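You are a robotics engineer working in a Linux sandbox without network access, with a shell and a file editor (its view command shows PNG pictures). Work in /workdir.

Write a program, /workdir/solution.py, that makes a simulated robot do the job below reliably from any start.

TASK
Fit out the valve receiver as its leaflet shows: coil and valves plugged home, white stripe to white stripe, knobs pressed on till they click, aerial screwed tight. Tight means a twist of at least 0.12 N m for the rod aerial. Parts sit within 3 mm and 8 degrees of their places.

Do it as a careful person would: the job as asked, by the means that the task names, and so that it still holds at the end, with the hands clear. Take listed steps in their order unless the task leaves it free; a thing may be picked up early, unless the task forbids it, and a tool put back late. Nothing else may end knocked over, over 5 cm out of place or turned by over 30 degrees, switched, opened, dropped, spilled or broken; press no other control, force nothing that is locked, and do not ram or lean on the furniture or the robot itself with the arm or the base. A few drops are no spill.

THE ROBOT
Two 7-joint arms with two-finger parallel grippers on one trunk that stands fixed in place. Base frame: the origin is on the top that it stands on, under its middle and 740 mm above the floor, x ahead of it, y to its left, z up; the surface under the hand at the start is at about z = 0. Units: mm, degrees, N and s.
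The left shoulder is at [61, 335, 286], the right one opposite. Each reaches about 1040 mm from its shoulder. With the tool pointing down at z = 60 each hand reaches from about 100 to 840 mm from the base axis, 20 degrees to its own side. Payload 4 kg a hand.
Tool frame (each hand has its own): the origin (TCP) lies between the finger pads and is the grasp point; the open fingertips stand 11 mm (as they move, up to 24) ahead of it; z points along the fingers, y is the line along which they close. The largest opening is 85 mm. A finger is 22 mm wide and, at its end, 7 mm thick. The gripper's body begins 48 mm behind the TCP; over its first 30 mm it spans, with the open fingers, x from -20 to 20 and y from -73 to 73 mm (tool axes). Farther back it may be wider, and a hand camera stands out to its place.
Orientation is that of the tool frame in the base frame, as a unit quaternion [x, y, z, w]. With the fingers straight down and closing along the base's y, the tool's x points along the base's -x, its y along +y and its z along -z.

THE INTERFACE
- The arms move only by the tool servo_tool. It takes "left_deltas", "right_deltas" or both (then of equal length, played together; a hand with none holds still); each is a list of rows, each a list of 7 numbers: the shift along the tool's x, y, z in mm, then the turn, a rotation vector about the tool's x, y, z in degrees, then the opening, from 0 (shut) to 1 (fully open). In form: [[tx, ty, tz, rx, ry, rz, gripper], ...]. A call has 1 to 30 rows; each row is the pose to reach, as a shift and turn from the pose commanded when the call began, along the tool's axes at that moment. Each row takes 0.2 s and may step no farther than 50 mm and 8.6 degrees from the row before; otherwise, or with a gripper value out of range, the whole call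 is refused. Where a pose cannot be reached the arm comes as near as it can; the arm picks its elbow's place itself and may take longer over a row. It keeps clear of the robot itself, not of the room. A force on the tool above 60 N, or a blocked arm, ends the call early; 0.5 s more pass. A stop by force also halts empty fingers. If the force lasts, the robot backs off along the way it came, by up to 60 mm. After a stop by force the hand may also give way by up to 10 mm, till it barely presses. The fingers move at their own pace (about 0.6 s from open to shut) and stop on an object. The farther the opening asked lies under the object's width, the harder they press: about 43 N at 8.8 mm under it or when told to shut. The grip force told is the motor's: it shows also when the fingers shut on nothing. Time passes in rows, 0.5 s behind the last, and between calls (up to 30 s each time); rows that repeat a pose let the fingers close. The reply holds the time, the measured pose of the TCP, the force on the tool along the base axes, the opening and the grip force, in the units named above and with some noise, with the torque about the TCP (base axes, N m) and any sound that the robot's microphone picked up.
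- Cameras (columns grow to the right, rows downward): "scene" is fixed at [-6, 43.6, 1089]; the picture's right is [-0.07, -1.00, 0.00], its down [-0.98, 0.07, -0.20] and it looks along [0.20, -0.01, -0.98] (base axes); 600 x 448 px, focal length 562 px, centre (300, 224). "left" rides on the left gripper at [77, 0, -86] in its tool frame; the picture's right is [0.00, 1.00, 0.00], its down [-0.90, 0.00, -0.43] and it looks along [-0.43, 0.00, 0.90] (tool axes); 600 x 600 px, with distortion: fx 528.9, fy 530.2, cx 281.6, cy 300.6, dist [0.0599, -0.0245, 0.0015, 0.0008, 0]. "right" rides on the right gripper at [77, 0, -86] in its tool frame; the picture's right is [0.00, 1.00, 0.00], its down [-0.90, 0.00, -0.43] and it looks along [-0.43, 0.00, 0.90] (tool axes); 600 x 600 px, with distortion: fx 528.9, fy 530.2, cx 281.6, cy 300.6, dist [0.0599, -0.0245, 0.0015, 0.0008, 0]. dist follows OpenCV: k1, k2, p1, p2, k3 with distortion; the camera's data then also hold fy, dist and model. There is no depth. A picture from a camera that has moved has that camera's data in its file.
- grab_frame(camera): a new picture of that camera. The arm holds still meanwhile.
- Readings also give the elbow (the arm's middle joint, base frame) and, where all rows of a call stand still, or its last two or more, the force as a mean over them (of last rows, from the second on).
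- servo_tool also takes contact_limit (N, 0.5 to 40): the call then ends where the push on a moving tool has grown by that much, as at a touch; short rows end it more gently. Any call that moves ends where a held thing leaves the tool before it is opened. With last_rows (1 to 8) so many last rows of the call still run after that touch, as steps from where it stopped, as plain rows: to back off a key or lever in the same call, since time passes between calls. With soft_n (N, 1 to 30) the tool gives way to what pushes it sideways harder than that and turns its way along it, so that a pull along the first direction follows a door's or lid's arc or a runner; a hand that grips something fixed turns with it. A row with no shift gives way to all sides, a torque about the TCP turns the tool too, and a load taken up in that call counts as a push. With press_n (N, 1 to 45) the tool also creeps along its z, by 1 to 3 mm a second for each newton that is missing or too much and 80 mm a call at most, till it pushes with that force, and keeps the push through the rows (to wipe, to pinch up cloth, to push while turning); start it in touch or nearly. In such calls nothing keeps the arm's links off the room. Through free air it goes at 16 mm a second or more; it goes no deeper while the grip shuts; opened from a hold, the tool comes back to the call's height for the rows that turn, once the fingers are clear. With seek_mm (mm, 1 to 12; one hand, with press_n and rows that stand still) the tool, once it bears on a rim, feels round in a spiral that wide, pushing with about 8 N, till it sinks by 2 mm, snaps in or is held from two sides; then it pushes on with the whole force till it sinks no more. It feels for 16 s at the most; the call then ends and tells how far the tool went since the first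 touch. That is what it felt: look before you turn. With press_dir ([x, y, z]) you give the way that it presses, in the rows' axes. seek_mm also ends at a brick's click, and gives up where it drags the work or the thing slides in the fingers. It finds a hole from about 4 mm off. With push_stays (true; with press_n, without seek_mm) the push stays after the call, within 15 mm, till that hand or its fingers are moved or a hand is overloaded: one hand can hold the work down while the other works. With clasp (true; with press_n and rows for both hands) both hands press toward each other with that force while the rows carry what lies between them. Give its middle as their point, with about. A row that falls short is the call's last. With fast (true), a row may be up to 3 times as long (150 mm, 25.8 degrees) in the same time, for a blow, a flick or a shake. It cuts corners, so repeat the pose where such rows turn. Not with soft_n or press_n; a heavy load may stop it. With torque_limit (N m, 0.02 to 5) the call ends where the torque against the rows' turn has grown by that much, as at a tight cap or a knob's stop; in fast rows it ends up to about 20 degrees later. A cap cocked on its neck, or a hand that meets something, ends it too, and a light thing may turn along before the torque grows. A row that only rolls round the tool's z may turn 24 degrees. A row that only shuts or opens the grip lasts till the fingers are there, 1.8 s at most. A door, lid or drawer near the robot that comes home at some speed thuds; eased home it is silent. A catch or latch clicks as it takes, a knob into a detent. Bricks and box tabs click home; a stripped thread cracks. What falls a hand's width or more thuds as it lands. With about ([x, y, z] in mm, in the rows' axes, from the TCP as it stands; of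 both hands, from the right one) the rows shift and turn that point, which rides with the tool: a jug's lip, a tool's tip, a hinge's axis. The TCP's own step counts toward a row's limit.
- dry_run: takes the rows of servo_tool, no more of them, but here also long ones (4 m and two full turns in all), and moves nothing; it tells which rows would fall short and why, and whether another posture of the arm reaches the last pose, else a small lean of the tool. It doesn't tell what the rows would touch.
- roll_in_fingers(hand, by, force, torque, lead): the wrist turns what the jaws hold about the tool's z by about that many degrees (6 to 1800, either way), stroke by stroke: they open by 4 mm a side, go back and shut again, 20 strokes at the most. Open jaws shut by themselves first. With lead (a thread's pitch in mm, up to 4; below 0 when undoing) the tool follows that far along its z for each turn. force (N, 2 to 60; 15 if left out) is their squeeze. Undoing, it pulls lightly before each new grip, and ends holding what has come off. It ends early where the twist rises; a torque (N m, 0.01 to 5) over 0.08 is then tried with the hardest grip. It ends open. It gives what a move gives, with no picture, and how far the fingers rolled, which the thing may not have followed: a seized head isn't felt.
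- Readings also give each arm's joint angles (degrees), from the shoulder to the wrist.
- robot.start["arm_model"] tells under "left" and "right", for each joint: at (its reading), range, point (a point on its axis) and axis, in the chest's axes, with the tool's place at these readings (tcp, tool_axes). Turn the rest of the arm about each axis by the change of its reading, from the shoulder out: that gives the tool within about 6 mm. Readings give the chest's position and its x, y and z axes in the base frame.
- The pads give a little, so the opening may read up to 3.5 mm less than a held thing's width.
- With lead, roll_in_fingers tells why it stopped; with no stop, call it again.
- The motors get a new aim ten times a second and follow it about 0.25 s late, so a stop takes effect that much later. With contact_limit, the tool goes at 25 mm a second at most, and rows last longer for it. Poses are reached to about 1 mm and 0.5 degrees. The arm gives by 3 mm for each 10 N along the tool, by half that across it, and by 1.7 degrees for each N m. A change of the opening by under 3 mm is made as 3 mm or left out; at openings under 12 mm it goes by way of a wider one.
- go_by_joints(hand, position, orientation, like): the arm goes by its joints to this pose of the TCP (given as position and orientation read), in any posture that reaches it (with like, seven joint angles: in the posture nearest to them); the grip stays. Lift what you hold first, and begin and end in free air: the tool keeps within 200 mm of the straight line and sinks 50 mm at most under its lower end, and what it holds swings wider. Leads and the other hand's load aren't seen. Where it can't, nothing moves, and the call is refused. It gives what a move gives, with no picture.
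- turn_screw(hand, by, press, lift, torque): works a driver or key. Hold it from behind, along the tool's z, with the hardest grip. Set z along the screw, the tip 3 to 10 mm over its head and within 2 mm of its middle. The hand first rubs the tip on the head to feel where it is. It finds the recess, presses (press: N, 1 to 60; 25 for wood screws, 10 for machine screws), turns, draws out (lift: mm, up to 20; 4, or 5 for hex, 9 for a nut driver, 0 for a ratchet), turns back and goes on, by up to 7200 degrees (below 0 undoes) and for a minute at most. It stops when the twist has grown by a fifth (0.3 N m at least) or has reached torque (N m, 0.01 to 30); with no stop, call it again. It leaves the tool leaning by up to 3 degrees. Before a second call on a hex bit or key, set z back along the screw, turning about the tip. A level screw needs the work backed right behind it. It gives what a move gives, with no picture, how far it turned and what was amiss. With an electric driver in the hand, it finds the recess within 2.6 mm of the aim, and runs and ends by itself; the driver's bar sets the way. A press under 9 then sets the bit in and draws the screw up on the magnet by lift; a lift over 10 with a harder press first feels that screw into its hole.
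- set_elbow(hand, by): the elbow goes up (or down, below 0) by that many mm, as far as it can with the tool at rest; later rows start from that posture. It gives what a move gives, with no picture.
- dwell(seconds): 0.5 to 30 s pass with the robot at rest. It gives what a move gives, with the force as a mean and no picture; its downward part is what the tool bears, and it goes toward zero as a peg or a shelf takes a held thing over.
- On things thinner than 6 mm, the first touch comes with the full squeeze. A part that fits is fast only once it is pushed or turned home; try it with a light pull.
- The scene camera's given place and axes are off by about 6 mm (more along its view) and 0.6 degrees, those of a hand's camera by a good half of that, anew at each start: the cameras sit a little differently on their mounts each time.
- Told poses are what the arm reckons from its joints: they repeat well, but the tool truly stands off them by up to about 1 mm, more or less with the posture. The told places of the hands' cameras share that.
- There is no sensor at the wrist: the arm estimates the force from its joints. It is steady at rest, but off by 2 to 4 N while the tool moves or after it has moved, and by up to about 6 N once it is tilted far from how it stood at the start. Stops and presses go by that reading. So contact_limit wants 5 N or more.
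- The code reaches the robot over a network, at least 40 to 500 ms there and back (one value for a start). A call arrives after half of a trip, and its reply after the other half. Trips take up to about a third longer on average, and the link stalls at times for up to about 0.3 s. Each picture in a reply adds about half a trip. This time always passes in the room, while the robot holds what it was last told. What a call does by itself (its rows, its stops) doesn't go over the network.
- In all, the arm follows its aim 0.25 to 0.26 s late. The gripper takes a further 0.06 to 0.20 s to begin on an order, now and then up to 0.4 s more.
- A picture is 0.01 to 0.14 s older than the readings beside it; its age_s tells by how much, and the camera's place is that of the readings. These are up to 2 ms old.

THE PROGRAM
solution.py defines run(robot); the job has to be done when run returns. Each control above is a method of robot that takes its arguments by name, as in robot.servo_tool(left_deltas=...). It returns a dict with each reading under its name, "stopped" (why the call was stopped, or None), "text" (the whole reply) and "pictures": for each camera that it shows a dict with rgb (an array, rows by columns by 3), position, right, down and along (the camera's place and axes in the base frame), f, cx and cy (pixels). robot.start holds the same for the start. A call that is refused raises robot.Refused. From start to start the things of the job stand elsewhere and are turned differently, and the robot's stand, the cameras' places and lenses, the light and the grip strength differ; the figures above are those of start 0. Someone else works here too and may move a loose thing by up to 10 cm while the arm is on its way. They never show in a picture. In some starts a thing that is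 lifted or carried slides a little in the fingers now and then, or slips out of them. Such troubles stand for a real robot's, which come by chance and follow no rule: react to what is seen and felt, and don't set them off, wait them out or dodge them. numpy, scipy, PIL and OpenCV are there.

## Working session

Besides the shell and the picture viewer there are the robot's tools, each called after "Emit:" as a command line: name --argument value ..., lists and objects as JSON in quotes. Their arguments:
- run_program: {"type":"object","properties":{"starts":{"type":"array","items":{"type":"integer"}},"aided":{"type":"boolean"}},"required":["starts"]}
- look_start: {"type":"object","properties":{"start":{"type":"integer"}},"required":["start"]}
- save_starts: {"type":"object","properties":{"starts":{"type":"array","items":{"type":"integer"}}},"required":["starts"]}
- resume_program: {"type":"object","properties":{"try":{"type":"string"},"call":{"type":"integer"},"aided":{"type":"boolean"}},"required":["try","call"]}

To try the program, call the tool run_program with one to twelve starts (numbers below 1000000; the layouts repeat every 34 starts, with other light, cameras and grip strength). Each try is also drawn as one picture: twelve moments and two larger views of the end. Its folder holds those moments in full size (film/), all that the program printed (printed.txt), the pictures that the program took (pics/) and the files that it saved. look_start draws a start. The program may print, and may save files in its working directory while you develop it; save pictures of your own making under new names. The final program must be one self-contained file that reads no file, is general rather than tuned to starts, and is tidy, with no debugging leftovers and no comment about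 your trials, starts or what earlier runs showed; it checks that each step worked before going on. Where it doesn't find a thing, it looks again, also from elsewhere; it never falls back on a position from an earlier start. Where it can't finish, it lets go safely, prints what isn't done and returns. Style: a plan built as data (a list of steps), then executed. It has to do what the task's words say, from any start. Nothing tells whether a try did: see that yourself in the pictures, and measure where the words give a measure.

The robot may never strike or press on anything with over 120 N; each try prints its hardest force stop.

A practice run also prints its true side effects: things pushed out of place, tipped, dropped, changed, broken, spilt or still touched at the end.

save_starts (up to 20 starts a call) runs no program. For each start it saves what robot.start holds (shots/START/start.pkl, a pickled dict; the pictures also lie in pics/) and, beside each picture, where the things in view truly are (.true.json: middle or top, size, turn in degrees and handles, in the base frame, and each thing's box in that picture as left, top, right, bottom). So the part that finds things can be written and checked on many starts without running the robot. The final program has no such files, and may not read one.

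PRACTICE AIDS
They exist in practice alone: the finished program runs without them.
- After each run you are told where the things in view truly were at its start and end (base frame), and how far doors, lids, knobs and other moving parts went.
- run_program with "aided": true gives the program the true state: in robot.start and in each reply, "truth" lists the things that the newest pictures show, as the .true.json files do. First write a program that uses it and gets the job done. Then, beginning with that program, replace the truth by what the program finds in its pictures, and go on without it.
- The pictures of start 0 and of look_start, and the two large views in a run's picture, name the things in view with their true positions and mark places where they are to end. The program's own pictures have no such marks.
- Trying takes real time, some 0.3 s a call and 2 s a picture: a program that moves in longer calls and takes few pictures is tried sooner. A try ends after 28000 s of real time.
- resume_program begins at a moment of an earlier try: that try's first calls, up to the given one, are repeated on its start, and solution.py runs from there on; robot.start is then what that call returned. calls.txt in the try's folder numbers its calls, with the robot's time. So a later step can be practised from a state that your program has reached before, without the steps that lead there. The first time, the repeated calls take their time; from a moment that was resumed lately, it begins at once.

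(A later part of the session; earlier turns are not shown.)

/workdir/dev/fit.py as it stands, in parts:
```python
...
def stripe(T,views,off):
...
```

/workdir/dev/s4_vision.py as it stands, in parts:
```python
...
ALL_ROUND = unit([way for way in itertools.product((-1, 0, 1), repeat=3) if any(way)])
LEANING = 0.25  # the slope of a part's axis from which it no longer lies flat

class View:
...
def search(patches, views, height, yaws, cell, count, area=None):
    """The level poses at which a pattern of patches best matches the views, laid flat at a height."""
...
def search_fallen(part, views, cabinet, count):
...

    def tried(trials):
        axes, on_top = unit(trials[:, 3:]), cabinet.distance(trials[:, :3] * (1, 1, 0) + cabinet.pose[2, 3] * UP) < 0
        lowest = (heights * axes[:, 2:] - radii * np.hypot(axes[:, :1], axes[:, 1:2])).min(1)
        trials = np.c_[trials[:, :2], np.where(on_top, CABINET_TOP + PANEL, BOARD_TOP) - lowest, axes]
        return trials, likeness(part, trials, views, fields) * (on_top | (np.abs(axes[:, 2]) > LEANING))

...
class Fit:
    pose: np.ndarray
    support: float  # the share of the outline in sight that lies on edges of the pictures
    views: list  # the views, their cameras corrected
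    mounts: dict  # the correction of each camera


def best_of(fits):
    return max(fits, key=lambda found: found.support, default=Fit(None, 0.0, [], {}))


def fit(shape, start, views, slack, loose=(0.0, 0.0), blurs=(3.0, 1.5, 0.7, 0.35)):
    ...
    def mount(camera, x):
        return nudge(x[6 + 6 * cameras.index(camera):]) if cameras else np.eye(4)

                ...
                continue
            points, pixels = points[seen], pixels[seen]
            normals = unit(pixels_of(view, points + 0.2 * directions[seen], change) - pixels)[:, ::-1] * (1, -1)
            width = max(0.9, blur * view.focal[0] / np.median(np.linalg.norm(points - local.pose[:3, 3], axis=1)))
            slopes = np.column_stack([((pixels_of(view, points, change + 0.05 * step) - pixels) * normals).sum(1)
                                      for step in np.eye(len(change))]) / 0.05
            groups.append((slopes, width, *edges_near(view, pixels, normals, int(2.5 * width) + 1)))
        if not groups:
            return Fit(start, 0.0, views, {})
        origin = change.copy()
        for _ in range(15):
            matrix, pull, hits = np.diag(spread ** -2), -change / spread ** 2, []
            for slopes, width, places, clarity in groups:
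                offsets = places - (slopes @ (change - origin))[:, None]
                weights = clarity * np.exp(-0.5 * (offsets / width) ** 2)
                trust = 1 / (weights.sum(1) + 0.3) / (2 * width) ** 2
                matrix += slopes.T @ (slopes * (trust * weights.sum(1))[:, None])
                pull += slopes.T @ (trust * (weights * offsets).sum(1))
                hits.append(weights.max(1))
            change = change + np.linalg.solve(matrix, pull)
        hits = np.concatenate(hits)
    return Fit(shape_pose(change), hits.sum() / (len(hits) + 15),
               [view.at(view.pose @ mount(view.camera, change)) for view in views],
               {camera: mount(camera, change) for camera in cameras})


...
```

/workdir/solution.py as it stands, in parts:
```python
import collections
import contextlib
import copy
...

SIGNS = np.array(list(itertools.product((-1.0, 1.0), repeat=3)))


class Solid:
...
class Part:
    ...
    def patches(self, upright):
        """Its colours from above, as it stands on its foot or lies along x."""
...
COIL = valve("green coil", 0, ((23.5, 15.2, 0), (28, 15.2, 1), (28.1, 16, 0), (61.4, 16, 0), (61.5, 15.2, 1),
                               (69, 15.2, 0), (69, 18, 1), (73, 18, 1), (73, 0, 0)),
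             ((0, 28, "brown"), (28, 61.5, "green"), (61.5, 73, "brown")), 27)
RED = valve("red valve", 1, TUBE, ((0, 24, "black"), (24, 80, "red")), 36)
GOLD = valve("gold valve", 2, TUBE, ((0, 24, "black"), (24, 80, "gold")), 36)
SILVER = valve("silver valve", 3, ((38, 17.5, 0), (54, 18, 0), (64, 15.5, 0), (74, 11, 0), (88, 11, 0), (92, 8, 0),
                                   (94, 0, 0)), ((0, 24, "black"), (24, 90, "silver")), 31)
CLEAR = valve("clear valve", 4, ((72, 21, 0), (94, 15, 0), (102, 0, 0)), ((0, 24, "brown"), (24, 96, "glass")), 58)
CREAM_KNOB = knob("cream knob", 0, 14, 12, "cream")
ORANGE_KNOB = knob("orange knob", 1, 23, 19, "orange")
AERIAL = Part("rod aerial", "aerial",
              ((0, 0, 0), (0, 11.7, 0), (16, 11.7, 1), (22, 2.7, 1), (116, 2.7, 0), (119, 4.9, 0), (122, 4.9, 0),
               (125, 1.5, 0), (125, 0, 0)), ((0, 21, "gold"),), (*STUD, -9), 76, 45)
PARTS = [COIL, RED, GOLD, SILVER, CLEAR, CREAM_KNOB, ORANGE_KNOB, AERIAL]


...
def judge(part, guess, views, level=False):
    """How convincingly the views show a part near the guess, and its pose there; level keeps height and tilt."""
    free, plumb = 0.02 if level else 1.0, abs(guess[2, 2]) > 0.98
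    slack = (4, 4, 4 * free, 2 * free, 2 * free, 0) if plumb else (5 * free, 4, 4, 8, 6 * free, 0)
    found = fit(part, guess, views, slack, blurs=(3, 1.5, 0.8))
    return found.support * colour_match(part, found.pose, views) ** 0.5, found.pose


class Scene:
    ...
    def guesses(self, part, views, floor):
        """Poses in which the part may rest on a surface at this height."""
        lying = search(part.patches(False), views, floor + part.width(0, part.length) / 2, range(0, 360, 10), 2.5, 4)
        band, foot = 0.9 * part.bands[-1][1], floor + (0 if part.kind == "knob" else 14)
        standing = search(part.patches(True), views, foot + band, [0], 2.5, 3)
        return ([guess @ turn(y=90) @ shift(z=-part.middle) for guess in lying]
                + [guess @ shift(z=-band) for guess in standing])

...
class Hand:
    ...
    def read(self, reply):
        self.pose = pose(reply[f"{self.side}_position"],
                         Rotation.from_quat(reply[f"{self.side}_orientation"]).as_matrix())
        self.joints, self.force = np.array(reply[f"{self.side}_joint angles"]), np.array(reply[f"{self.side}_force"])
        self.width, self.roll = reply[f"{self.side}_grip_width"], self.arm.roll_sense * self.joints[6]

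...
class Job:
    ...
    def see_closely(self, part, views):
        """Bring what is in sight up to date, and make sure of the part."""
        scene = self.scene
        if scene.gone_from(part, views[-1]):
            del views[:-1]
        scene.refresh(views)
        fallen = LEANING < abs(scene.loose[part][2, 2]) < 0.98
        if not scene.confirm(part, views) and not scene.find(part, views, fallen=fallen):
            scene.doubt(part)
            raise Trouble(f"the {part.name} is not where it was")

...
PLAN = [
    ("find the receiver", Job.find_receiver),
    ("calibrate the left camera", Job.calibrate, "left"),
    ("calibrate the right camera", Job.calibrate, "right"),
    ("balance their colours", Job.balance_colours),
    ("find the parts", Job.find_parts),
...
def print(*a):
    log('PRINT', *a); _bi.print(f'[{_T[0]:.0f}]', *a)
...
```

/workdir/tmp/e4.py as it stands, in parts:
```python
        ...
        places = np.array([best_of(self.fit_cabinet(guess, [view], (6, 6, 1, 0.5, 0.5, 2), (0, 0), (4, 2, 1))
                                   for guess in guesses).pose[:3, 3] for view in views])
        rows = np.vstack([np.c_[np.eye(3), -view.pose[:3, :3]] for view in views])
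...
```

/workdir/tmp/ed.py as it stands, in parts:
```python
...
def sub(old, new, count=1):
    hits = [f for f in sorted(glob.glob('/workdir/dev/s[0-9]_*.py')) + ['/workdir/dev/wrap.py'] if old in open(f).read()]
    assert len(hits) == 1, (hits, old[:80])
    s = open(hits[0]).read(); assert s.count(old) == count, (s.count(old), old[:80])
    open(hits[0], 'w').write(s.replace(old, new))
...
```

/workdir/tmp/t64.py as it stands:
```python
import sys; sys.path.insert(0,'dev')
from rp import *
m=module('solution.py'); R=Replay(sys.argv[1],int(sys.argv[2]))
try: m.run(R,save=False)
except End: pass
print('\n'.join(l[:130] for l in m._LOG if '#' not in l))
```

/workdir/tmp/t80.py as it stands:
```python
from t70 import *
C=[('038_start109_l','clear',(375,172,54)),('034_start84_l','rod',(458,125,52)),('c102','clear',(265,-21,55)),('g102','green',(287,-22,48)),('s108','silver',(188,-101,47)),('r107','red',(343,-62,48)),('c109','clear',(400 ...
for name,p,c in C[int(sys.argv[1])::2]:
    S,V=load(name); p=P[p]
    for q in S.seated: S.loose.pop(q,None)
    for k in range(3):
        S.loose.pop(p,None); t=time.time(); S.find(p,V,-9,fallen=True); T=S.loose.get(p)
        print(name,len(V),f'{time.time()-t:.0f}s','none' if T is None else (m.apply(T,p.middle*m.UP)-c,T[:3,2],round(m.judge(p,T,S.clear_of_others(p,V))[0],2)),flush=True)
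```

```bash
cd /workdir/tmp && cat > e98.py <<'EOF'
from ed import *
import re
sub('''SIGNS = np.array(list(itertools.product((-1.0, 1.0), repeat=3)))

''','')
sub('''PARTS = [COIL, RED, GOLD, SILVER, CLEAR, CREAM_KNOB, ORANGE_KNOB, AERIAL]
''','')
sub('''    mounts: dict  # the correction of each camera
''','')
sub('Fit(None, 0.0, [], {})','Fit(None, 0.0, [])')
sub('Fit(start, 0.0, views, {})','Fit(start, 0.0, views)')
sub('''for view in views],
               {camera: mount(camera, change) for camera in cameras})''','''for view in views])''')
sub('''import collections
import contextlib''','''"""Fit out the valve receiver: plug in its coil and valves, press on its knobs, screw on its aerial.

The hand cameras find the things by their colours and outlines. A lying part is picked up from the
side and passed to the other hand, which takes it by its top; it is then shown to the free camera,
which finds its foot and its white stripe. A push is checked by its click or its depth, the aerial
by the twist that it holds. PLAN, at the end, lists the steps.
"""

import collections
import contextlib''')
sub('''LEANING = 0.25  # the slope of a part's axis from which it no longer lies flat''','''LEANING, PLUMB = 0.25, 0.98  # the rise of a part's axis from which it no longer lies flat, and from which it stands''')
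sub('abs(guess[2, 2]) > 0.98','abs(guess[2, 2]) > PLUMB')
sub('[2, 2]) < 0.98','[2, 2]) < PLUMB')
f='/workdir/dev/s4_vision.py'; s=open(f).read(); s=s.replace('trials','rows').replace('def tried(','def rated(').replace('tried(','rated('); open(f,'w').write(s)
sub('''        lying = search(part.patches(False)''','''        flat = search(part.patches(False)''')
sub('for guess in lying]','for guess in flat]')
EOF
python e98.py && sed -i 's/m\.PARTS/m.SEARCH_ORDER/g' t70.py t73.py && cd .. && python dev/mk.py dev && python tmp/t64.py runs/043_start114 140 2>&1 | tail -3; python dev/mk.py final && awk 'length>120' solution.py; python tmp/lint.py solution.py; sed -n 100,116p solution.py; grep -n "#" solution.py | grep -v "# ---" | cut -c1-170 | wc -l; cd tmp; sed -i 's/for k in range(3)/for k in range(1)/' t80.py; python t80.py 1
```

```text
 300.9     confirm_cabinet  0.83 [ 231.2  -79.8   88.1    0.8   -0.3 -121. ]
 302.3     check_slip right 0.8 0.65 0.67
 302.3     confirm_cabinet  0.82 [ 231.2  -79.7   88.2    0.7   -0.3 -121.1]
unused run 2176
local unused edges eye
local unused guesses self
local unused look_twice self
local unused check_hold self
[] 2185

def between(a, b, share):
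    """The pose at a share of the straight way from a to b."""
    return a @ nudge(share * six_of(inverse(a) @ b))


# ---------------------------------------------------------------------------------------------
# Solids: what may be touched, and what hides other things from a camera
# ---------------------------------------------------------------------------------------------


class Solid:
    """A box with rounded edges; a rod is such a box with no thickness of its own."""

    def __init__(self, place, half, radius=0.0):
        self.pose, self.half, self.radius = place, np.asarray(half, float), radius

53
034_start84_l 12 11s (array([ 0.05, -0.15, -0.13]), array([ 0.56,  0.54, -0.63]), np.float64(0.49))
g102 4 7s (array([0.39, 0.86, 2.65]), array([ 0.05,  0.48, -0.88]), np.float64(0.38))
r107 4 6s (array([ 2.37, -0.07, -1.59]), array([ 0.34,  0.08, -0.94]), np.float64(0.34))
g109 4 6s (array([-146.95, -373.54,   13.42]), array([-0.01,  0.08,  1.  ]), np.float64(0.33))
s108b 12 12s (array([ 4.16,  2.22, -1.73]), array([ 0.34,  0.02, -0.94]), np.float64(0.23))
```

Emit:
run_program --starts '[126,127,128,129,130,131,132,133,134,135,5005,70021]'

```text
start 126: the program ran to its end; ended at 1314 s after 573 calls; force stops 0; side effects: none; picture: runs/044_start126/film.png
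truly, at the start (base frame, mm): receiver cabinet middle [287.0, -89.0, 49.0], turned 111.0 degrees; green coil middle [346.0, -443.0, 25.0], turned 177.0 degrees; red valve middle [203.0, 235.0, 24.0], turned 93.0 degrees; gold valve middle [488.0, -131.0, 24.0], turned -69.0 degrees; silver valve middle [483.0, 93.0, 26.0], turned 156.0 degrees; clear valve middle [349.0, 390.0, 19.0], turned -119.0 degrees; small cream knob middle [521.0, 171.0, 19.0], turned -109.0 degrees; large orange knob middle [441.0, -378.0, 19.0], turned 66.0 degrees; rod aerial middle [281.0, -331.0, 88.0], turned 90.0 degrees; beige work board middle [361.0, -86.0, 17.0], turned -90.0 degrees; valve receiver leaflet middle [645.0, -85.0, 133.0], turned -91.0 degrees
truly, at the end (base frame, mm): receiver cabinet middle [287.0, -89.0, 49.0], turned 111.0 degrees; green coil middle [300.0, -216.0, 119.0], turned 111.0 degrees; red valve middle [278.0, -159.0, 124.0], turned 111.0 degrees; gold valve middle [256.0, -101.0, 125.0], turned 111.0 degrees; silver valve middle [233.0, -43.0, 129.0], turned 111.0 degrees; clear valve middle [211.0, 15.0, 133.0], turned 111.0 degrees; small cream knob middle [357.0, -169.0, 86.0], turned 62.0 degrees; large orange knob middle [310.0, -48.0, 86.0], turned -170.0 degrees; rod aerial middle [280.0, 41.0, 142.0], turned -43.0 degrees; folded yellow t-shirt middle [117.0, -705.0, 31.0], turned -89.0 degrees; folded yellow t-shirt middle [120.0, -701.0, 10.0], turned -91.0 degrees
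Trouble: the silver valve has shifted in the right hand.
Trouble: the silver valve has shifted in the right hand.
Trouble: the silver valve has shifted in the right hand.
The receiver is fitted out.

start 127: the program ran to its end; ended at 1409 s after 553 calls; force stops 0; side effects: none; picture: runs/044_start127/film.png
truly, at the start (base frame, mm): receiver cabinet middle [278.0, 4.0, 46.0], turned 4.0 degrees; green coil middle [492.0, -322.0, 25.0], turned -36.0 degrees; red valve middle [246.0, 143.0, 24.0], turned 38.0 degrees; gold valve middle [486.0, -203.0, 24.0], turned -179.0 degrees; silver valve middle [414.0, 290.0, 26.0], turned 178.0 degrees; clear valve middle [296.0, 292.0, 28.0], turned -28.0 degrees; small cream knob middle [484.0, 122.0, 19.0], turned -124.0 degrees; large orange knob middle [337.0, -360.0, 19.0], turned 17.0 degrees; rod aerial middle [281.0, -281.0, 88.0], turned 90.0 degrees; beige work board middle [361.0, -36.0, 17.0], turned -90.0 degrees; valve receiver leaflet middle [644.0, -25.0, 133.0], turned -90.0 degrees
truly, at the end (base frame, mm): receiver cabinet middle [279.0, 3.0, 46.0], turned 4.0 degrees; green coil middle [151.0, 28.0, 114.0], turned 4.0 degrees; red valve middle [213.0, 33.0, 121.0], turned 4.0 degrees; gold valve middle [274.0, 37.0, 122.0], turned 4.0 degrees; silver valve middle [337.0, 42.0, 128.0], turned 4.0 degrees; clear valve middle [398.0, 46.0, 133.0], turned 4.0 degrees; small cream knob middle [181.0, -40.0, 82.0], turned -16.0 degrees; large orange knob middle [311.0, -30.0, 84.0], turned -127.0 degrees; rod aerial middle [404.0, -28.0, 141.0], turned -46.0 degrees; folded yellow t-shirt middle [117.0, -655.0, 31.0], turned -89.0 degrees; folded yellow t-shirt middle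 [120.0, -651.0, 10.0], turned -91.0 degrees
The receiver is fitted out.

start 128: the program ran to its end; ended at 1456 s after 556 calls; force stops 0; side effects: none; picture: runs/044_start128/film.png
truly, at the start (base frame, mm): receiver cabinet middle [298.0, -101.0, 49.0], turned -26.0 degrees; green coil middle [446.0, -527.0, 16.0], turned 176.0 degrees; red valve middle [259.0, 285.0, 24.0], turned -4.0 degrees; gold valve middle [311.0, -392.0, 24.0], turned 128.0 degrees; silver valve middle [495.0, 199.0, 26.0], turned 13.0 degrees; clear valve middle [290.0, 219.0, 28.0], turned 124.0 degrees; small cream knob middle [429.0, 268.0, 19.0], turned 110.0 degrees; large orange knob middle [320.0, -462.0, 19.0], turned 0.0 degrees; rod aerial middle [281.0, -331.0, 88.0], turned 90.0 degrees; valve receiver leaflet middle [643.0, -101.0, 133.0], turned -88.0 degrees; beige work board middle [361.0, -86.0, 17.0], turned -90.0 degrees
truly, at the end (base frame, mm): receiver cabinet middle [298.0, -101.0, 49.0], turned -26.0 degrees; green coil middle [201.0, -17.0, 119.0], turned -26.0 degrees; red valve middle [257.0, -44.0, 124.0], turned -26.0 degrees; gold valve middle [312.0, -71.0, 125.0], turned -26.0 degrees; silver valve middle [369.0, -97.0, 129.0], turned -26.0 degrees; clear valve middle [425.0, -124.0, 133.0], turned -26.0 degrees; small cream knob middle [192.0, -91.0, 86.0], turned -170.0 degrees; large orange knob middle [310.0, -147.0, 86.0], turned 84.0 degrees; rod aerial middle [393.0, -191.0, 142.0], turned -79.0 degrees; folded yellow t-shirt middle [117.0, -705.0, 31.0], turned -89.0 degrees; folded yellow t-shirt middle [120.0, -701.0, 10.0], turned -91.0 degrees
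Trouble: the red valve has shifted in the right hand.
Trouble: the clear valve slipped out of the left hand.
The receiver is fitted out.

start 129: the program ran to its end; ended at 1418 s after 589 calls; force stops 0; side effects: none; picture: runs/044_start129/film.png
truly, at the start (base frame, mm): receiver cabinet middle [293.0, -41.0, 49.0], turned 89.0 degrees; green coil middle [345.0, -450.0, 25.0], turned 179.0 degrees; red valve middle [150.0, 25.0, 24.0], turned -48.0 degrees; gold valve middle [429.0, -304.0, 24.0], turned -165.0 degrees; silver valve middle [417.0, -72.0, 26.0], turned 25.0 degrees; clear valve middle [442.0, 219.0, 28.0], turned -159.0 degrees; small cream knob middle [323.0, 226.0, 19.0], turned -92.0 degrees; large orange knob middle [318.0, -385.0, 19.0], turned -175.0 degrees; rod aerial middle [224.0, -331.0, 88.0], turned 90.0 degrees; valve receiver leaflet middle [587.0, -100.0, 133.0], turned -90.0 degrees; beige work board middle [302.0, -85.0, 17.0], turned -90.0 degrees
truly, at the end (base frame, mm): receiver cabinet middle [294.0, -42.0, 49.0], turned 89.0 degrees; green coil middle [258.0, -165.0, 119.0], turned 89.0 degrees; red valve middle [259.0, -103.0, 124.0], turned 89.0 degrees; gold valve middle [260.0, -42.0, 125.0], turned 89.0 degrees; silver valve middle [261.0, 21.0, 129.0], turned 89.0 degrees; clear valve middle [262.0, 83.0, 133.0], turned 89.0 degrees; small cream knob middle [328.0, -142.0, 86.0], turned 18.0 degrees; large orange knob middle [330.0, -12.0, 86.0], turned -46.0 degrees; rod aerial middle [336.0, 82.0, 142.0], turned -91.0 degrees; folded yellow t-shirt middle [67.0, -705.0, 31.0], turned -89.0 degrees; folded yellow t-shirt middle [70.0, -701.0, 10.0], turned -91.0 degrees
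Trouble: the silver valve has shifted in the left hand.
Trouble: the clear valve slipped out of the left hand.
Trouble: the clear valve has shifted in the right hand.
Trouble: the clear valve has shifted in the right hand.
The receiver is fitted out.

start 130: the program ran to its end; ended at 1572 s after 732 calls; force stops 0; side effects: none; picture: runs/044_start130/film.png
truly, at the start (base frame, mm): receiver cabinet middle [371.0, 14.0, 49.0], turned -90.0 degrees; green coil middle [480.0, -274.0, 25.0], turned 74.0 degrees; red valve middle [215.0, -48.0, 24.0], turned -149.0 degrees; gold valve middle [404.0, -274.0, 57.0], turned -31.0 degrees; silver valve middle [379.0, 516.0, 17.0], turned 59.0 degrees; clear valve middle [488.0, 193.0, 28.0], turned 5.0 degrees; small cream knob middle [413.0, 372.0, 19.0], turned -120.0 degrees; large orange knob middle [361.0, -311.0, 19.0], turned 90.0 degrees; rod aerial middle [281.0, -231.0, 88.0], turned 90.0 degrees; beige work board middle [361.0, 14.0, 17.0], turned -90.0 degrees; valve receiver leaflet middle [641.0, 42.0, 133.0], turned -89.0 degrees
truly, at the end (base frame, mm): receiver cabinet middle [371.0, 14.0, 49.0], turned -90.0 degrees; green coil middle [405.0, 138.0, 119.0], turned -90.0 degrees; red valve middle [405.0, 76.0, 124.0], turned -90.0 degrees; gold valve middle [405.0, 15.0, 125.0], turned -90.0 degrees; silver valve middle [405.0, -48.0, 129.0], turned -90.0 degrees; clear valve middle [404.0, -109.0, 134.0], turned -90.0 degrees; small cream knob middle [335.0, 114.0, 86.0], turned 58.0 degrees; large orange knob middle [335.0, -16.0, 86.0], turned -70.0 degrees; rod aerial middle [331.0, -110.0, 142.0], turned -50.0 degrees; folded yellow t-shirt middle [117.0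, -605.0, 31.0], turned -89.0 degrees; folded yellow t-shirt middle [120.0, -601.0, 10.0], turned -91.0 degrees
Trouble: the green coil has shifted in the left hand.
Trouble: the red valve slipped out of the right hand.
Trouble: the red valve does not go into its place.
Trouble: the red valve has shifted in the left hand.
Trouble: the stripe of the clear valve does not show.
Trouble: the clear valve has shifted in the right hand.
Trouble: the pins of the clear valve do not go with its stripe.
Trouble: the clear valve has shifted in the right hand.
The receiver is fitted out.

start 131: the program ran to its end; ended at 1347 s after 550 calls; force stops 0; side effects: none; picture: runs/044_start131/film.png
truly, at the start (base frame, mm): receiver cabinet middle [415.0, -4.0, 49.0], turned -95.0 degrees; green coil middle [286.0, -389.0, 24.0], turned -172.0 degrees; red valve middle [225.0, 57.0, 24.0], turned -138.0 degrees; gold valve middle [409.0, -344.0, 24.0], turned 14.0 degrees; silver valve middle [474.0, 327.0, 26.0], turned -128.0 degrees; clear valve middle [393.0, 182.0, 28.0], turned -96.0 degrees; small cream knob middle [363.0, 316.0, 19.0], turned 52.0 degrees; large orange knob middle [476.0, -313.0, 19.0], turned 121.0 degrees; rod aerial middle [270.0, -249.0, 88.0], turned 89.0 degrees; beige work board middle [353.0, -5.0, 17.0], turned -91.0 degrees; valve receiver leaflet middle [637.0, 0.0, 133.0], turned -90.0 degrees
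truly, at the end (base frame, mm): receiver cabinet middle [415.0, -4.0, 49.0], turned -95.0 degrees; green coil middle [460.0, 116.0, 119.0], turned -95.0 degrees; red valve middle [455.0, 54.0, 124.0], turned -95.0 degrees; gold valve middle [449.0, -7.0, 124.0], turned -95.0 degrees; silver valve middle [443.0, -69.0, 129.0], turned -95.0 degrees; clear valve middle [437.0, -131.0, 133.0], turned -95.0 degrees; small cream knob middle [388.0, 99.0, 86.0], turned -130.0 degrees; large orange knob middle [376.0, -31.0, 86.0], turned 16.0 degrees; rod aerial middle [364.0, -124.0, 142.0], turned -56.0 degrees; folded yellow t-shirt middle [117.0, -605.0, 31.0], turned -89.0 degrees; folded yellow t-shirt middle [120.0, -601.0, 10.0], turned -91.0 degrees
The receiver is fitted out.

start 132: the program ran to its end; ended at 1328 s after 595 calls; force stops 0; side effects: none; picture: runs/044_start132/film.png
truly, at the start (base frame, mm): receiver cabinet middle [317.0, -173.0, 49.0], turned 15.0 degrees; green coil middle [299.0, -415.0, 25.0], turned 173.0 degrees; red valve middle [258.0, 267.0, 24.0], turned -18.0 degrees; gold valve middle [485.0, -375.0, 24.0], turned 116.0 degrees; silver valve middle [283.0, 244.0, 26.0], turned 153.0 degrees; clear valve middle [423.0, 252.0, 28.0], turned 137.0 degrees; small cream knob middle [463.0, 12.0, 19.0], turned 90.0 degrees; large orange knob middle [419.0, -440.0, 19.0], turned 45.0 degrees; rod aerial middle [271.0, -328.0, 88.0], turned 92.0 degrees; valve receiver leaflet middle [643.0, -103.0, 133.0], turned -91.0 degrees; beige work board middle [344.0, -80.0, 17.0], turned -88.0 degrees
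truly, at the end (base frame, mm): receiver cabinet middle [317.0, -174.0, 49.0], turned 15.0 degrees; green coil middle [189.0, -173.0, 119.0], turned 15.0 degrees; red valve middle [249.0, -157.0, 124.0], turned 15.0 degrees; gold valve middle [308.0, -141.0, 125.0], turned 15.0 degrees; silver valve middle [368.0, -124.0, 129.0], turned 15.0 degrees; clear valve middle [428.0, -108.0, 133.0], turned 15.0 degrees; small cream knob middle [230.0, -235.0, 86.0], turned -150.0 degrees; large orange knob middle [356.0, -200.0, 86.0], turned 170.0 degrees; rod aerial middle [448.0, -179.0, 142.0], turned -84.0 degrees; folded yellow t-shirt middle [117.0, -705.0, 31.0], turned -89.0 degrees; folded yellow t-shirt middle [120.0, -701.0, 10.0], turned -91.0 degrees
Trouble: the green coil slipped out of the left hand.
Trouble: the red valve has shifted in the right hand.
The receiver is fitted out.

start 133: the program ran to its end; ended at 1455 s after 539 calls; force stops 0; side effects: none; picture: runs/044_start133/film.png
truly, at the start (base frame, mm): receiver cabinet middle [262.0, -39.0, 49.0], turned 159.0 degrees; green coil middle [273.0, -393.0, 25.0], turned 143.0 degrees; red valve middle [149.0, 219.0, 24.0], turned -74.0 degrees; gold valve middle [387.0, -413.0, 24.0], turned -126.0 degrees; silver valve middle [341.0, 218.0, 26.0], turned -78.0 degrees; clear valve middle [270.0, 112.0, 28.0], turned -114.0 degrees; small cream knob middle [396.0, 273.0, 19.0], turned -135.0 degrees; large orange knob middle [326.0, -448.0, 19.0], turned 101.0 degrees; rod aerial middle [231.0, -331.0, 88.0], turned 90.0 degrees; valve receiver leaflet middle [587.0, -100.0, 133.0], turned -90.0 degrees; beige work board middle [311.0, -86.0, 17.0], turned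 -90.0 degrees
truly, at the end (base frame, mm): receiver cabinet middle [262.0, -39.0, 49.0], turned 159.0 degrees; green coil middle [365.0, -115.0, 119.0], turned 159.0 degrees; red valve middle [308.0, -93.0, 124.0], turned 159.0 degrees; gold valve middle [250.0, -70.0, 124.0], turned 159.0 degrees; silver valve middle [192.0, -48.0, 129.0], turned 159.0 degrees; clear valve middle [135.0, -26.0, 133.0], turned 159.0 degrees; small cream knob middle [369.0, -42.0, 86.0], turned -47.0 degrees; large orange knob middle [247.0, 6.0, 86.0], turned -150.0 degrees; rod aerial middle [161.0, 44.0, 142.0], turned -41.0 degrees; folded yellow t-shirt middle [67.0, -705.0, 31.0], turned -89.0 degrees; folded yellow t-shirt middle [70.0, -701.0, 10.0], turned -91.0 degrees
The receiver is fitted out.

start 134: the program ran to its end; ended at 1460 s after 610 calls; force stops 0; side effects: none; picture: runs/044_start134/film.png
truly, at the start (base frame, mm): receiver cabinet middle [317.0, -45.0, 49.0], turned 43.0 degrees; red valve middle [209.0, 250.0, 24.0], turned -169.0 degrees; gold valve middle [429.0, -389.0, 24.0], turned 66.0 degrees; silver valve middle [426.0, 303.0, 22.0], turned 59.0 degrees; clear valve middle [364.0, 285.0, 26.0], turned 41.0 degrees; small cream knob middle [476.0, 231.0, 19.0], turned -86.0 degrees; large orange knob middle [307.0, -451.0, 19.0], turned -153.0 degrees; rod aerial middle [281.0, -331.0, 88.0], turned 90.0 degrees; valve receiver leaflet middle [640.0, -91.0, 133.0], turned -90.0 degrees; beige work board middle [361.0, -86.0, 17.0], turned -90.0 degrees
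truly, at the end (base frame, mm): receiver cabinet middle [317.0, -45.0, 49.0], turned 43.0 degrees; green coil middle [203.0, -104.0, 119.0], turned 43.0 degrees; red valve middle [249.0, -62.0, 124.0], turned 43.0 degrees; gold valve middle [294.0, -20.0, 124.0], turned 43.0 degrees; silver valve middle [340.0, 22.0, 129.0], turned 43.0 degrees; clear valve middle [385.0, 64.0, 133.0], turned 43.0 degrees; small cream knob middle [269.0, -139.0, 86.0], turned 17.0 degrees; large orange knob middle [364.0, -51.0, 86.0], turned -32.0 degrees; rod aerial middle [436.0, 10.0, 142.0], turned -66.0 degrees; folded yellow t-shirt middle [117.0, -705.0, 31.0], turned -89.0 degrees; folded yellow t-shirt middle [120.0, -701.0, 10.0], turned -91.0 degrees
Trouble: the clear valve has shifted in the right hand.
Trouble: the clear valve has shifted in the right hand.
Trouble: the clear valve has shifted in the right hand.
The receiver is fitted out.

start 135: the program ran to its end; ended at 1340 s after 620 calls; force stops 0; side effects: none; picture: runs/044_start135/film.png
truly, at the start (base frame, mm): receiver cabinet middle [387.0, -123.0, 49.0], turned 87.0 degrees; green coil middle [373.0, -592.0, 16.0], turned 117.0 degrees; red valve middle [222.0, 225.0, 24.0], turned 65.0 degrees; gold valve middle [440.0, -453.0, 24.0], turned -72.0 degrees; silver valve middle [436.0, 170.0, 26.0], turned 68.0 degrees; clear valve middle [404.0, 220.0, 28.0], turned -82.0 degrees; small cream knob middle [250.0, 157.0, 19.0], turned -2.0 degrees; large orange knob middle [488.0, -378.0, 19.0], turned 5.0 degrees; rod aerial middle [264.0, -385.0, 88.0], turned 93.0 degrees; beige work board middle [333.0, -136.0, 17.0], turned -87.0 degrees; valve receiver leaflet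 middle [646.0, -104.0, 133.0], turned -90.0 degrees
truly, at the end (base frame, mm): receiver cabinet middle [388.0, -123.0, 49.0], turned 87.0 degrees; green coil middle [347.0, -245.0, 119.0], turned 87.0 degrees; red valve middle [351.0, -183.0, 124.0], turned 87.0 degrees; gold valve middle [354.0, -121.0, 124.0], turned 87.0 degrees; silver valve middle [358.0, -59.0, 129.0], turned 87.0 degrees; clear valve middle [362.0, 3.0, 133.0], turned 87.0 degrees; small cream knob middle [418.0, -225.0, 86.0], turned 60.0 degrees; large orange knob middle [426.0, -95.0, 86.0], turned -156.0 degrees; rod aerial middle [435.0, -1.0, 142.0], turned -40.0 degrees; folded yellow t-shirt middle [117.0, -755.0, 31.0], turned -89.0 degrees; folded yellow t-shirt middle [120.0, -751.0, 10.0], turned -91.0 degrees
Trouble: the red valve slipped out of the left hand.
Trouble: the pins of the red valve do not go with its stripe.
Trouble: the pins of the red valve do not go with its stripe.
Trouble: the pins of the red valve do not go with its stripe.
The receiver is fitted out.

start 5005: the program ran to its end; ended at 1339 s after 539 calls; force stops 0; side effects: none; picture: runs/044_start5005/film.png
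truly, at the start (base frame, mm): receiver cabinet middle [285.0, 49.0, 49.0], turned 97.0 degrees; green coil middle [451.0, -276.0, 25.0], turned 128.0 degrees; red valve middle [198.0, 329.0, 24.0], turned 10.0 degrees; gold valve middle [479.0, -106.0, 24.0], turned 55.0 degrees; silver valve middle [468.0, 302.0, 26.0], turned -55.0 degrees; clear valve middle [398.0, 208.0, 28.0], turned -110.0 degrees; small cream knob middle [491.0, 212.0, 19.0], turned -36.0 degrees; large orange knob middle [395.0, -333.0, 19.0], turned 6.0 degrees; rod aerial middle [281.0, -231.0, 88.0], turned 90.0 degrees; beige work board middle [361.0, 14.0, 17.0], turned -90.0 degrees; valve receiver leaflet middle [643.0, 105.0, 133.0], turned -89.0 degrees
truly, at the end (base frame, mm): receiver cabinet middle [285.0, 49.0, 49.0], turned 97.0 degrees; green coil middle [267.0, -78.0, 119.0], turned 97.0 degrees; red valve middle [260.0, -17.0, 124.0], turned 97.0 degrees; gold valve middle [252.0, 45.0, 124.0], turned 97.0 degrees; silver valve middle [244.0, 107.0, 129.0], turned 97.0 degrees; clear valve middle [236.0, 168.0, 133.0], turned 97.0 degrees; small cream knob middle [334.0, -45.0, 86.0], turned 132.0 degrees; large orange knob middle [317.0, 84.0, 86.0], turned -147.0 degrees; rod aerial middle [310.0, 177.0, 142.0], turned -23.0 degrees; folded yellow t-shirt middle [117.0, -605.0, 31.0], turned -89.0 degrees; folded yellow t-shirt middle [120.0, -601.0, 10.0], turned -91.0 degrees
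The receiver is fitted out.

start 70021: the program ran to its end; ended at 1323 s after 615 calls; force stops 0; side effects: none; picture: runs/044_start70021/film.png
truly, at the start (base frame, mm): receiver cabinet middle [283.0, -87.0, 46.0], turned -12.0 degrees; green coil middle [362.0, -468.0, 24.0], turned -45.0 degrees; red valve middle [218.0, 275.0, 24.0], turned 159.0 degrees; gold valve middle [286.0, -431.0, 24.0], turned 46.0 degrees; silver valve middle [418.0, 285.0, 25.0], turned -29.0 degrees; clear valve middle [418.0, 209.0, 28.0], turned -66.0 degrees; small cream knob middle [303.0, 284.0, 19.0], turned 155.0 degrees; large orange knob middle [484.0, -394.0, 19.0], turned 112.0 degrees; rod aerial middle [278.0, -332.0, 88.0], turned 91.0 degrees; valve receiver leaflet middle [641.0, -87.0, 133.0], turned -89.0 degrees; beige work board middle [355.0, -86.0, 17.0], turned -89.0 degrees
truly, at the end (base frame, mm): receiver cabinet middle [283.0, -88.0, 46.0], turned -12.0 degrees; green coil middle [168.0, -28.0, 114.0], turned -12.0 degrees; red valve middle [229.0, -41.0, 121.0], turned -12.0 degrees; gold valve middle [289.0, -54.0, 123.0], turned -12.0 degrees; silver valve middle [350.0, -67.0, 128.0], turned -12.0 degrees; clear valve middle [410.0, -81.0, 133.0], turned -12.0 degrees; small cream knob middle [177.0, -102.0, 82.0], turned -100.0 degrees; large orange knob middle [304.0, -129.0, 84.0], turned 49.0 degrees; rod aerial middle [394.0, -153.0, 141.0], turned -81.0 degrees; folded yellow t-shirt middle [117.0, -705.0, 31.0], turned -89.0 degrees; folded yellow t-shirt middle [120.0, -701.0, 10.0], turned -91.0 degrees
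Trouble: the green coil slipped out of the right hand.
Trouble: the red valve has shifted in the right hand.
Trouble: the cream knob slipped out of the left hand.
The receiver is fitted out.
```

```bash
cd /workdir && ls -la solution.py && wc -l solution.py && python -c "import ast;ast.parse(open('solution.py').read());print('parses')" && grep -nE "open\(|pickle|truth|np\.load|imwrite|\.save\(" solution.py; ls -d runs/044_*; for d in runs/044_*; do echo "=== $d"; ls $d | tr '\n' ' '; echo; cat $d/printed.txt; done
```

```text
-rw-r--r-- 1 agent agent 107797 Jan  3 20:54 solution.py
2184 solution.py
parses
runs/044_start126
runs/044_start127
runs/044_start128
runs/044_start129
runs/044_start130
runs/044_start131
runs/044_start132
runs/044_start133
runs/044_start134
runs/044_start135
runs/044_start5005
runs/044_start70021
=== runs/044_start126
calls.txt film film.png pics printed.txt solution.py 
Trouble: the silver valve has shifted in the right hand.
Trouble: the silver valve has shifted in the right hand.
Trouble: the silver valve has shifted in the right hand.
The receiver is fitted out.
=== runs/044_start127
calls.txt film film.png pics printed.txt solution.py 
The receiver is fitted out.
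=== runs/044_start128
calls.txt film film.png pics printed.txt solution.py 
Trouble: the red valve has shifted in the right hand.
Trouble: the clear valve slipped out of the left hand.
The receiver is fitted out.
=== runs/044_start129
calls.txt film film.png pics printed.txt solution.py 
Trouble: the silver valve has shifted in the left hand.
Trouble: the clear valve slipped out of the left hand.
Trouble: the clear valve has shifted in the right hand.
Trouble: the clear valve has shifted in the right hand.
The receiver is fitted out.
=== runs/044_start130
calls.txt film film.png pics printed.txt solution.py 
Trouble: the green coil has shifted in the left hand.
Trouble: the red valve slipped out of the right hand.
Trouble: the red valve does not go into its place.
Trouble: the red valve has shifted in the left hand.
Trouble: the stripe of the clear valve does not show.
Trouble: the clear valve has shifted in the right hand.
Trouble: the pins of the clear valve do not go with its stripe.
Trouble: the clear valve has shifted in the right hand.
The receiver is fitted out.
=== runs/044_start131
calls.txt film film.png pics printed.txt solution.py 
The receiver is fitted out.
=== runs/044_start132
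calls.txt film film.png pics printed.txt solution.py 
Trouble: the green coil slipped out of the left hand.
Trouble: the red valve has shifted in the right hand.
The receiver is fitted out.
=== runs/044_start133
calls.txt film film.png pics printed.txt solution.py 
The receiver is fitted out.
=== runs/044_start134
calls.txt film film.png pics printed.txt solution.py 
Trouble: the clear valve has shifted in the right hand.
Trouble: the clear valve has shifted in the right hand.
Trouble: the clear valve has shifted in the right hand.
The receiver is fitted out.
=== runs/044_start135
calls.txt film film.png pics printed.txt solution.py 
Trouble: the red valve slipped out of the left hand.
Trouble: the pins of the red valve do not go with its stripe.
Trouble: the pins of the red valve do not go with its stripe.
Trouble: the pins of the red valve do not go with its stripe.
The receiver is fitted out.
=== runs/044_start5005
calls.txt film film.png pics printed.txt solution.py 
The receiver is fitted out.
=== runs/044_start70021
calls.txt film film.png pics printed.txt solution.py 
Trouble: the green coil slipped out of the right hand.
Trouble: the red valve has shifted in the right hand.
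Trouble: the cream knob slipped out of the left hand.
The receiver is fitted out.
```

```bash
cd /workdir && cat tmp/t49.py; sed -n 1,40p solution.py; grep -n "^PLAN" -A22 solution.py
```

```text
import sys,glob,os,cv2,re
sys.path.insert(0,'tmp'); from mont import mont
ims=[]
for d in sys.argv[1:]:
    fs=sorted(glob.glob(d+'/pics/*.png'),key=lambda f:int(os.path.basename(f).split('_')[0]))
    ims.append(cv2.resize(cv2.imread(fs[-2]),(420,420)))
mont(ims,3,'tmp/a.png')
"""Fit out the valve receiver: plug in its coil and valves, press on its knobs, screw on its aerial.

The hand cameras find the things by their colours and outlines. A lying part is picked up from the
side and passed to the other hand, which takes it by its top; it is then shown to the free camera,
which finds its foot and its white stripe. A push is checked by its click or its depth, the aerial
by the twist that it holds. PLAN, at the end, lists the steps.
"""

import collections
import contextlib
import copy
import dataclasses
import functools
import itertools
import math
from dataclasses import dataclass

import cv2
import numpy as np
from scipy.ndimage import gaussian_filter
from scipy.optimize import least_squares
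from scipy.spatial.transform import Rotation


# ---------------------------------------------------------------------------------------------
# Poses (4 x 4 matrices, mm and degrees)
# ---------------------------------------------------------------------------------------------

UP = np.array([0.0, 0.0, 1.0])


def unit(v):
    v = np.asarray(v, float)
    return v / np.maximum(np.linalg.norm(v, axis=-1, keepdims=True), 1e-9)


def pose(place=(0, 0, 0), rotation=np.eye(3)):
    result = np.eye(4)
    result[:3, :3], result[:3, 3] = rotation, place
    return result
2144:PLAN = [
2145-    ("find the receiver", Job.find_receiver),
2146-    ("calibrate the left camera", Job.calibrate, "left"),
2147-    ("calibrate the right camera", Job.calibrate, "right"),
2148-    ("balance their colours", Job.balance_colours),
2149-    ("find the parts", Job.find_parts),
2150-    ("plug in the green coil", Job.push_home, COIL),
2151-    ("plug in the red valve", Job.push_home, RED),
2152-    ("plug in the gold valve", Job.push_home, GOLD),
2153-    ("plug in the silver valve", Job.push_home, SILVER),
2154-    ("plug in the clear valve", Job.push_home, CLEAR),
2155-    ("press on the cream knob", Job.push_home, CREAM_KNOB),
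2156-    ("press on the orange knob", Job.push_home, ORANGE_KNOB),
2157-    ("screw on the aerial", Job.screw_on, AERIAL),
2158-    ("take the hands clear", Job.clear_hands),
2159-]
2160-TRIES = 12
2161-
2162-
2163-def attempt(job, action, *arguments):
2164-    """Try a step till it has worked; returns whether it has."""
2165-    for tries in range(1, TRIES + 1):
2166-        try:
```

```bash
cd /workdir && for d in runs/044_*; do cmp solution.py $d/solution.py && echo "same $d"; done; python tmp/t49.py runs/044_*
```

```text
same runs/044_start126
same runs/044_start127
same runs/044_start128
same runs/044_start129
same runs/044_start130
same runs/044_start131
same runs/044_start132
same runs/044_start133
same runs/044_start134
same runs/044_start135
same runs/044_start5005
same runs/044_start70021
```

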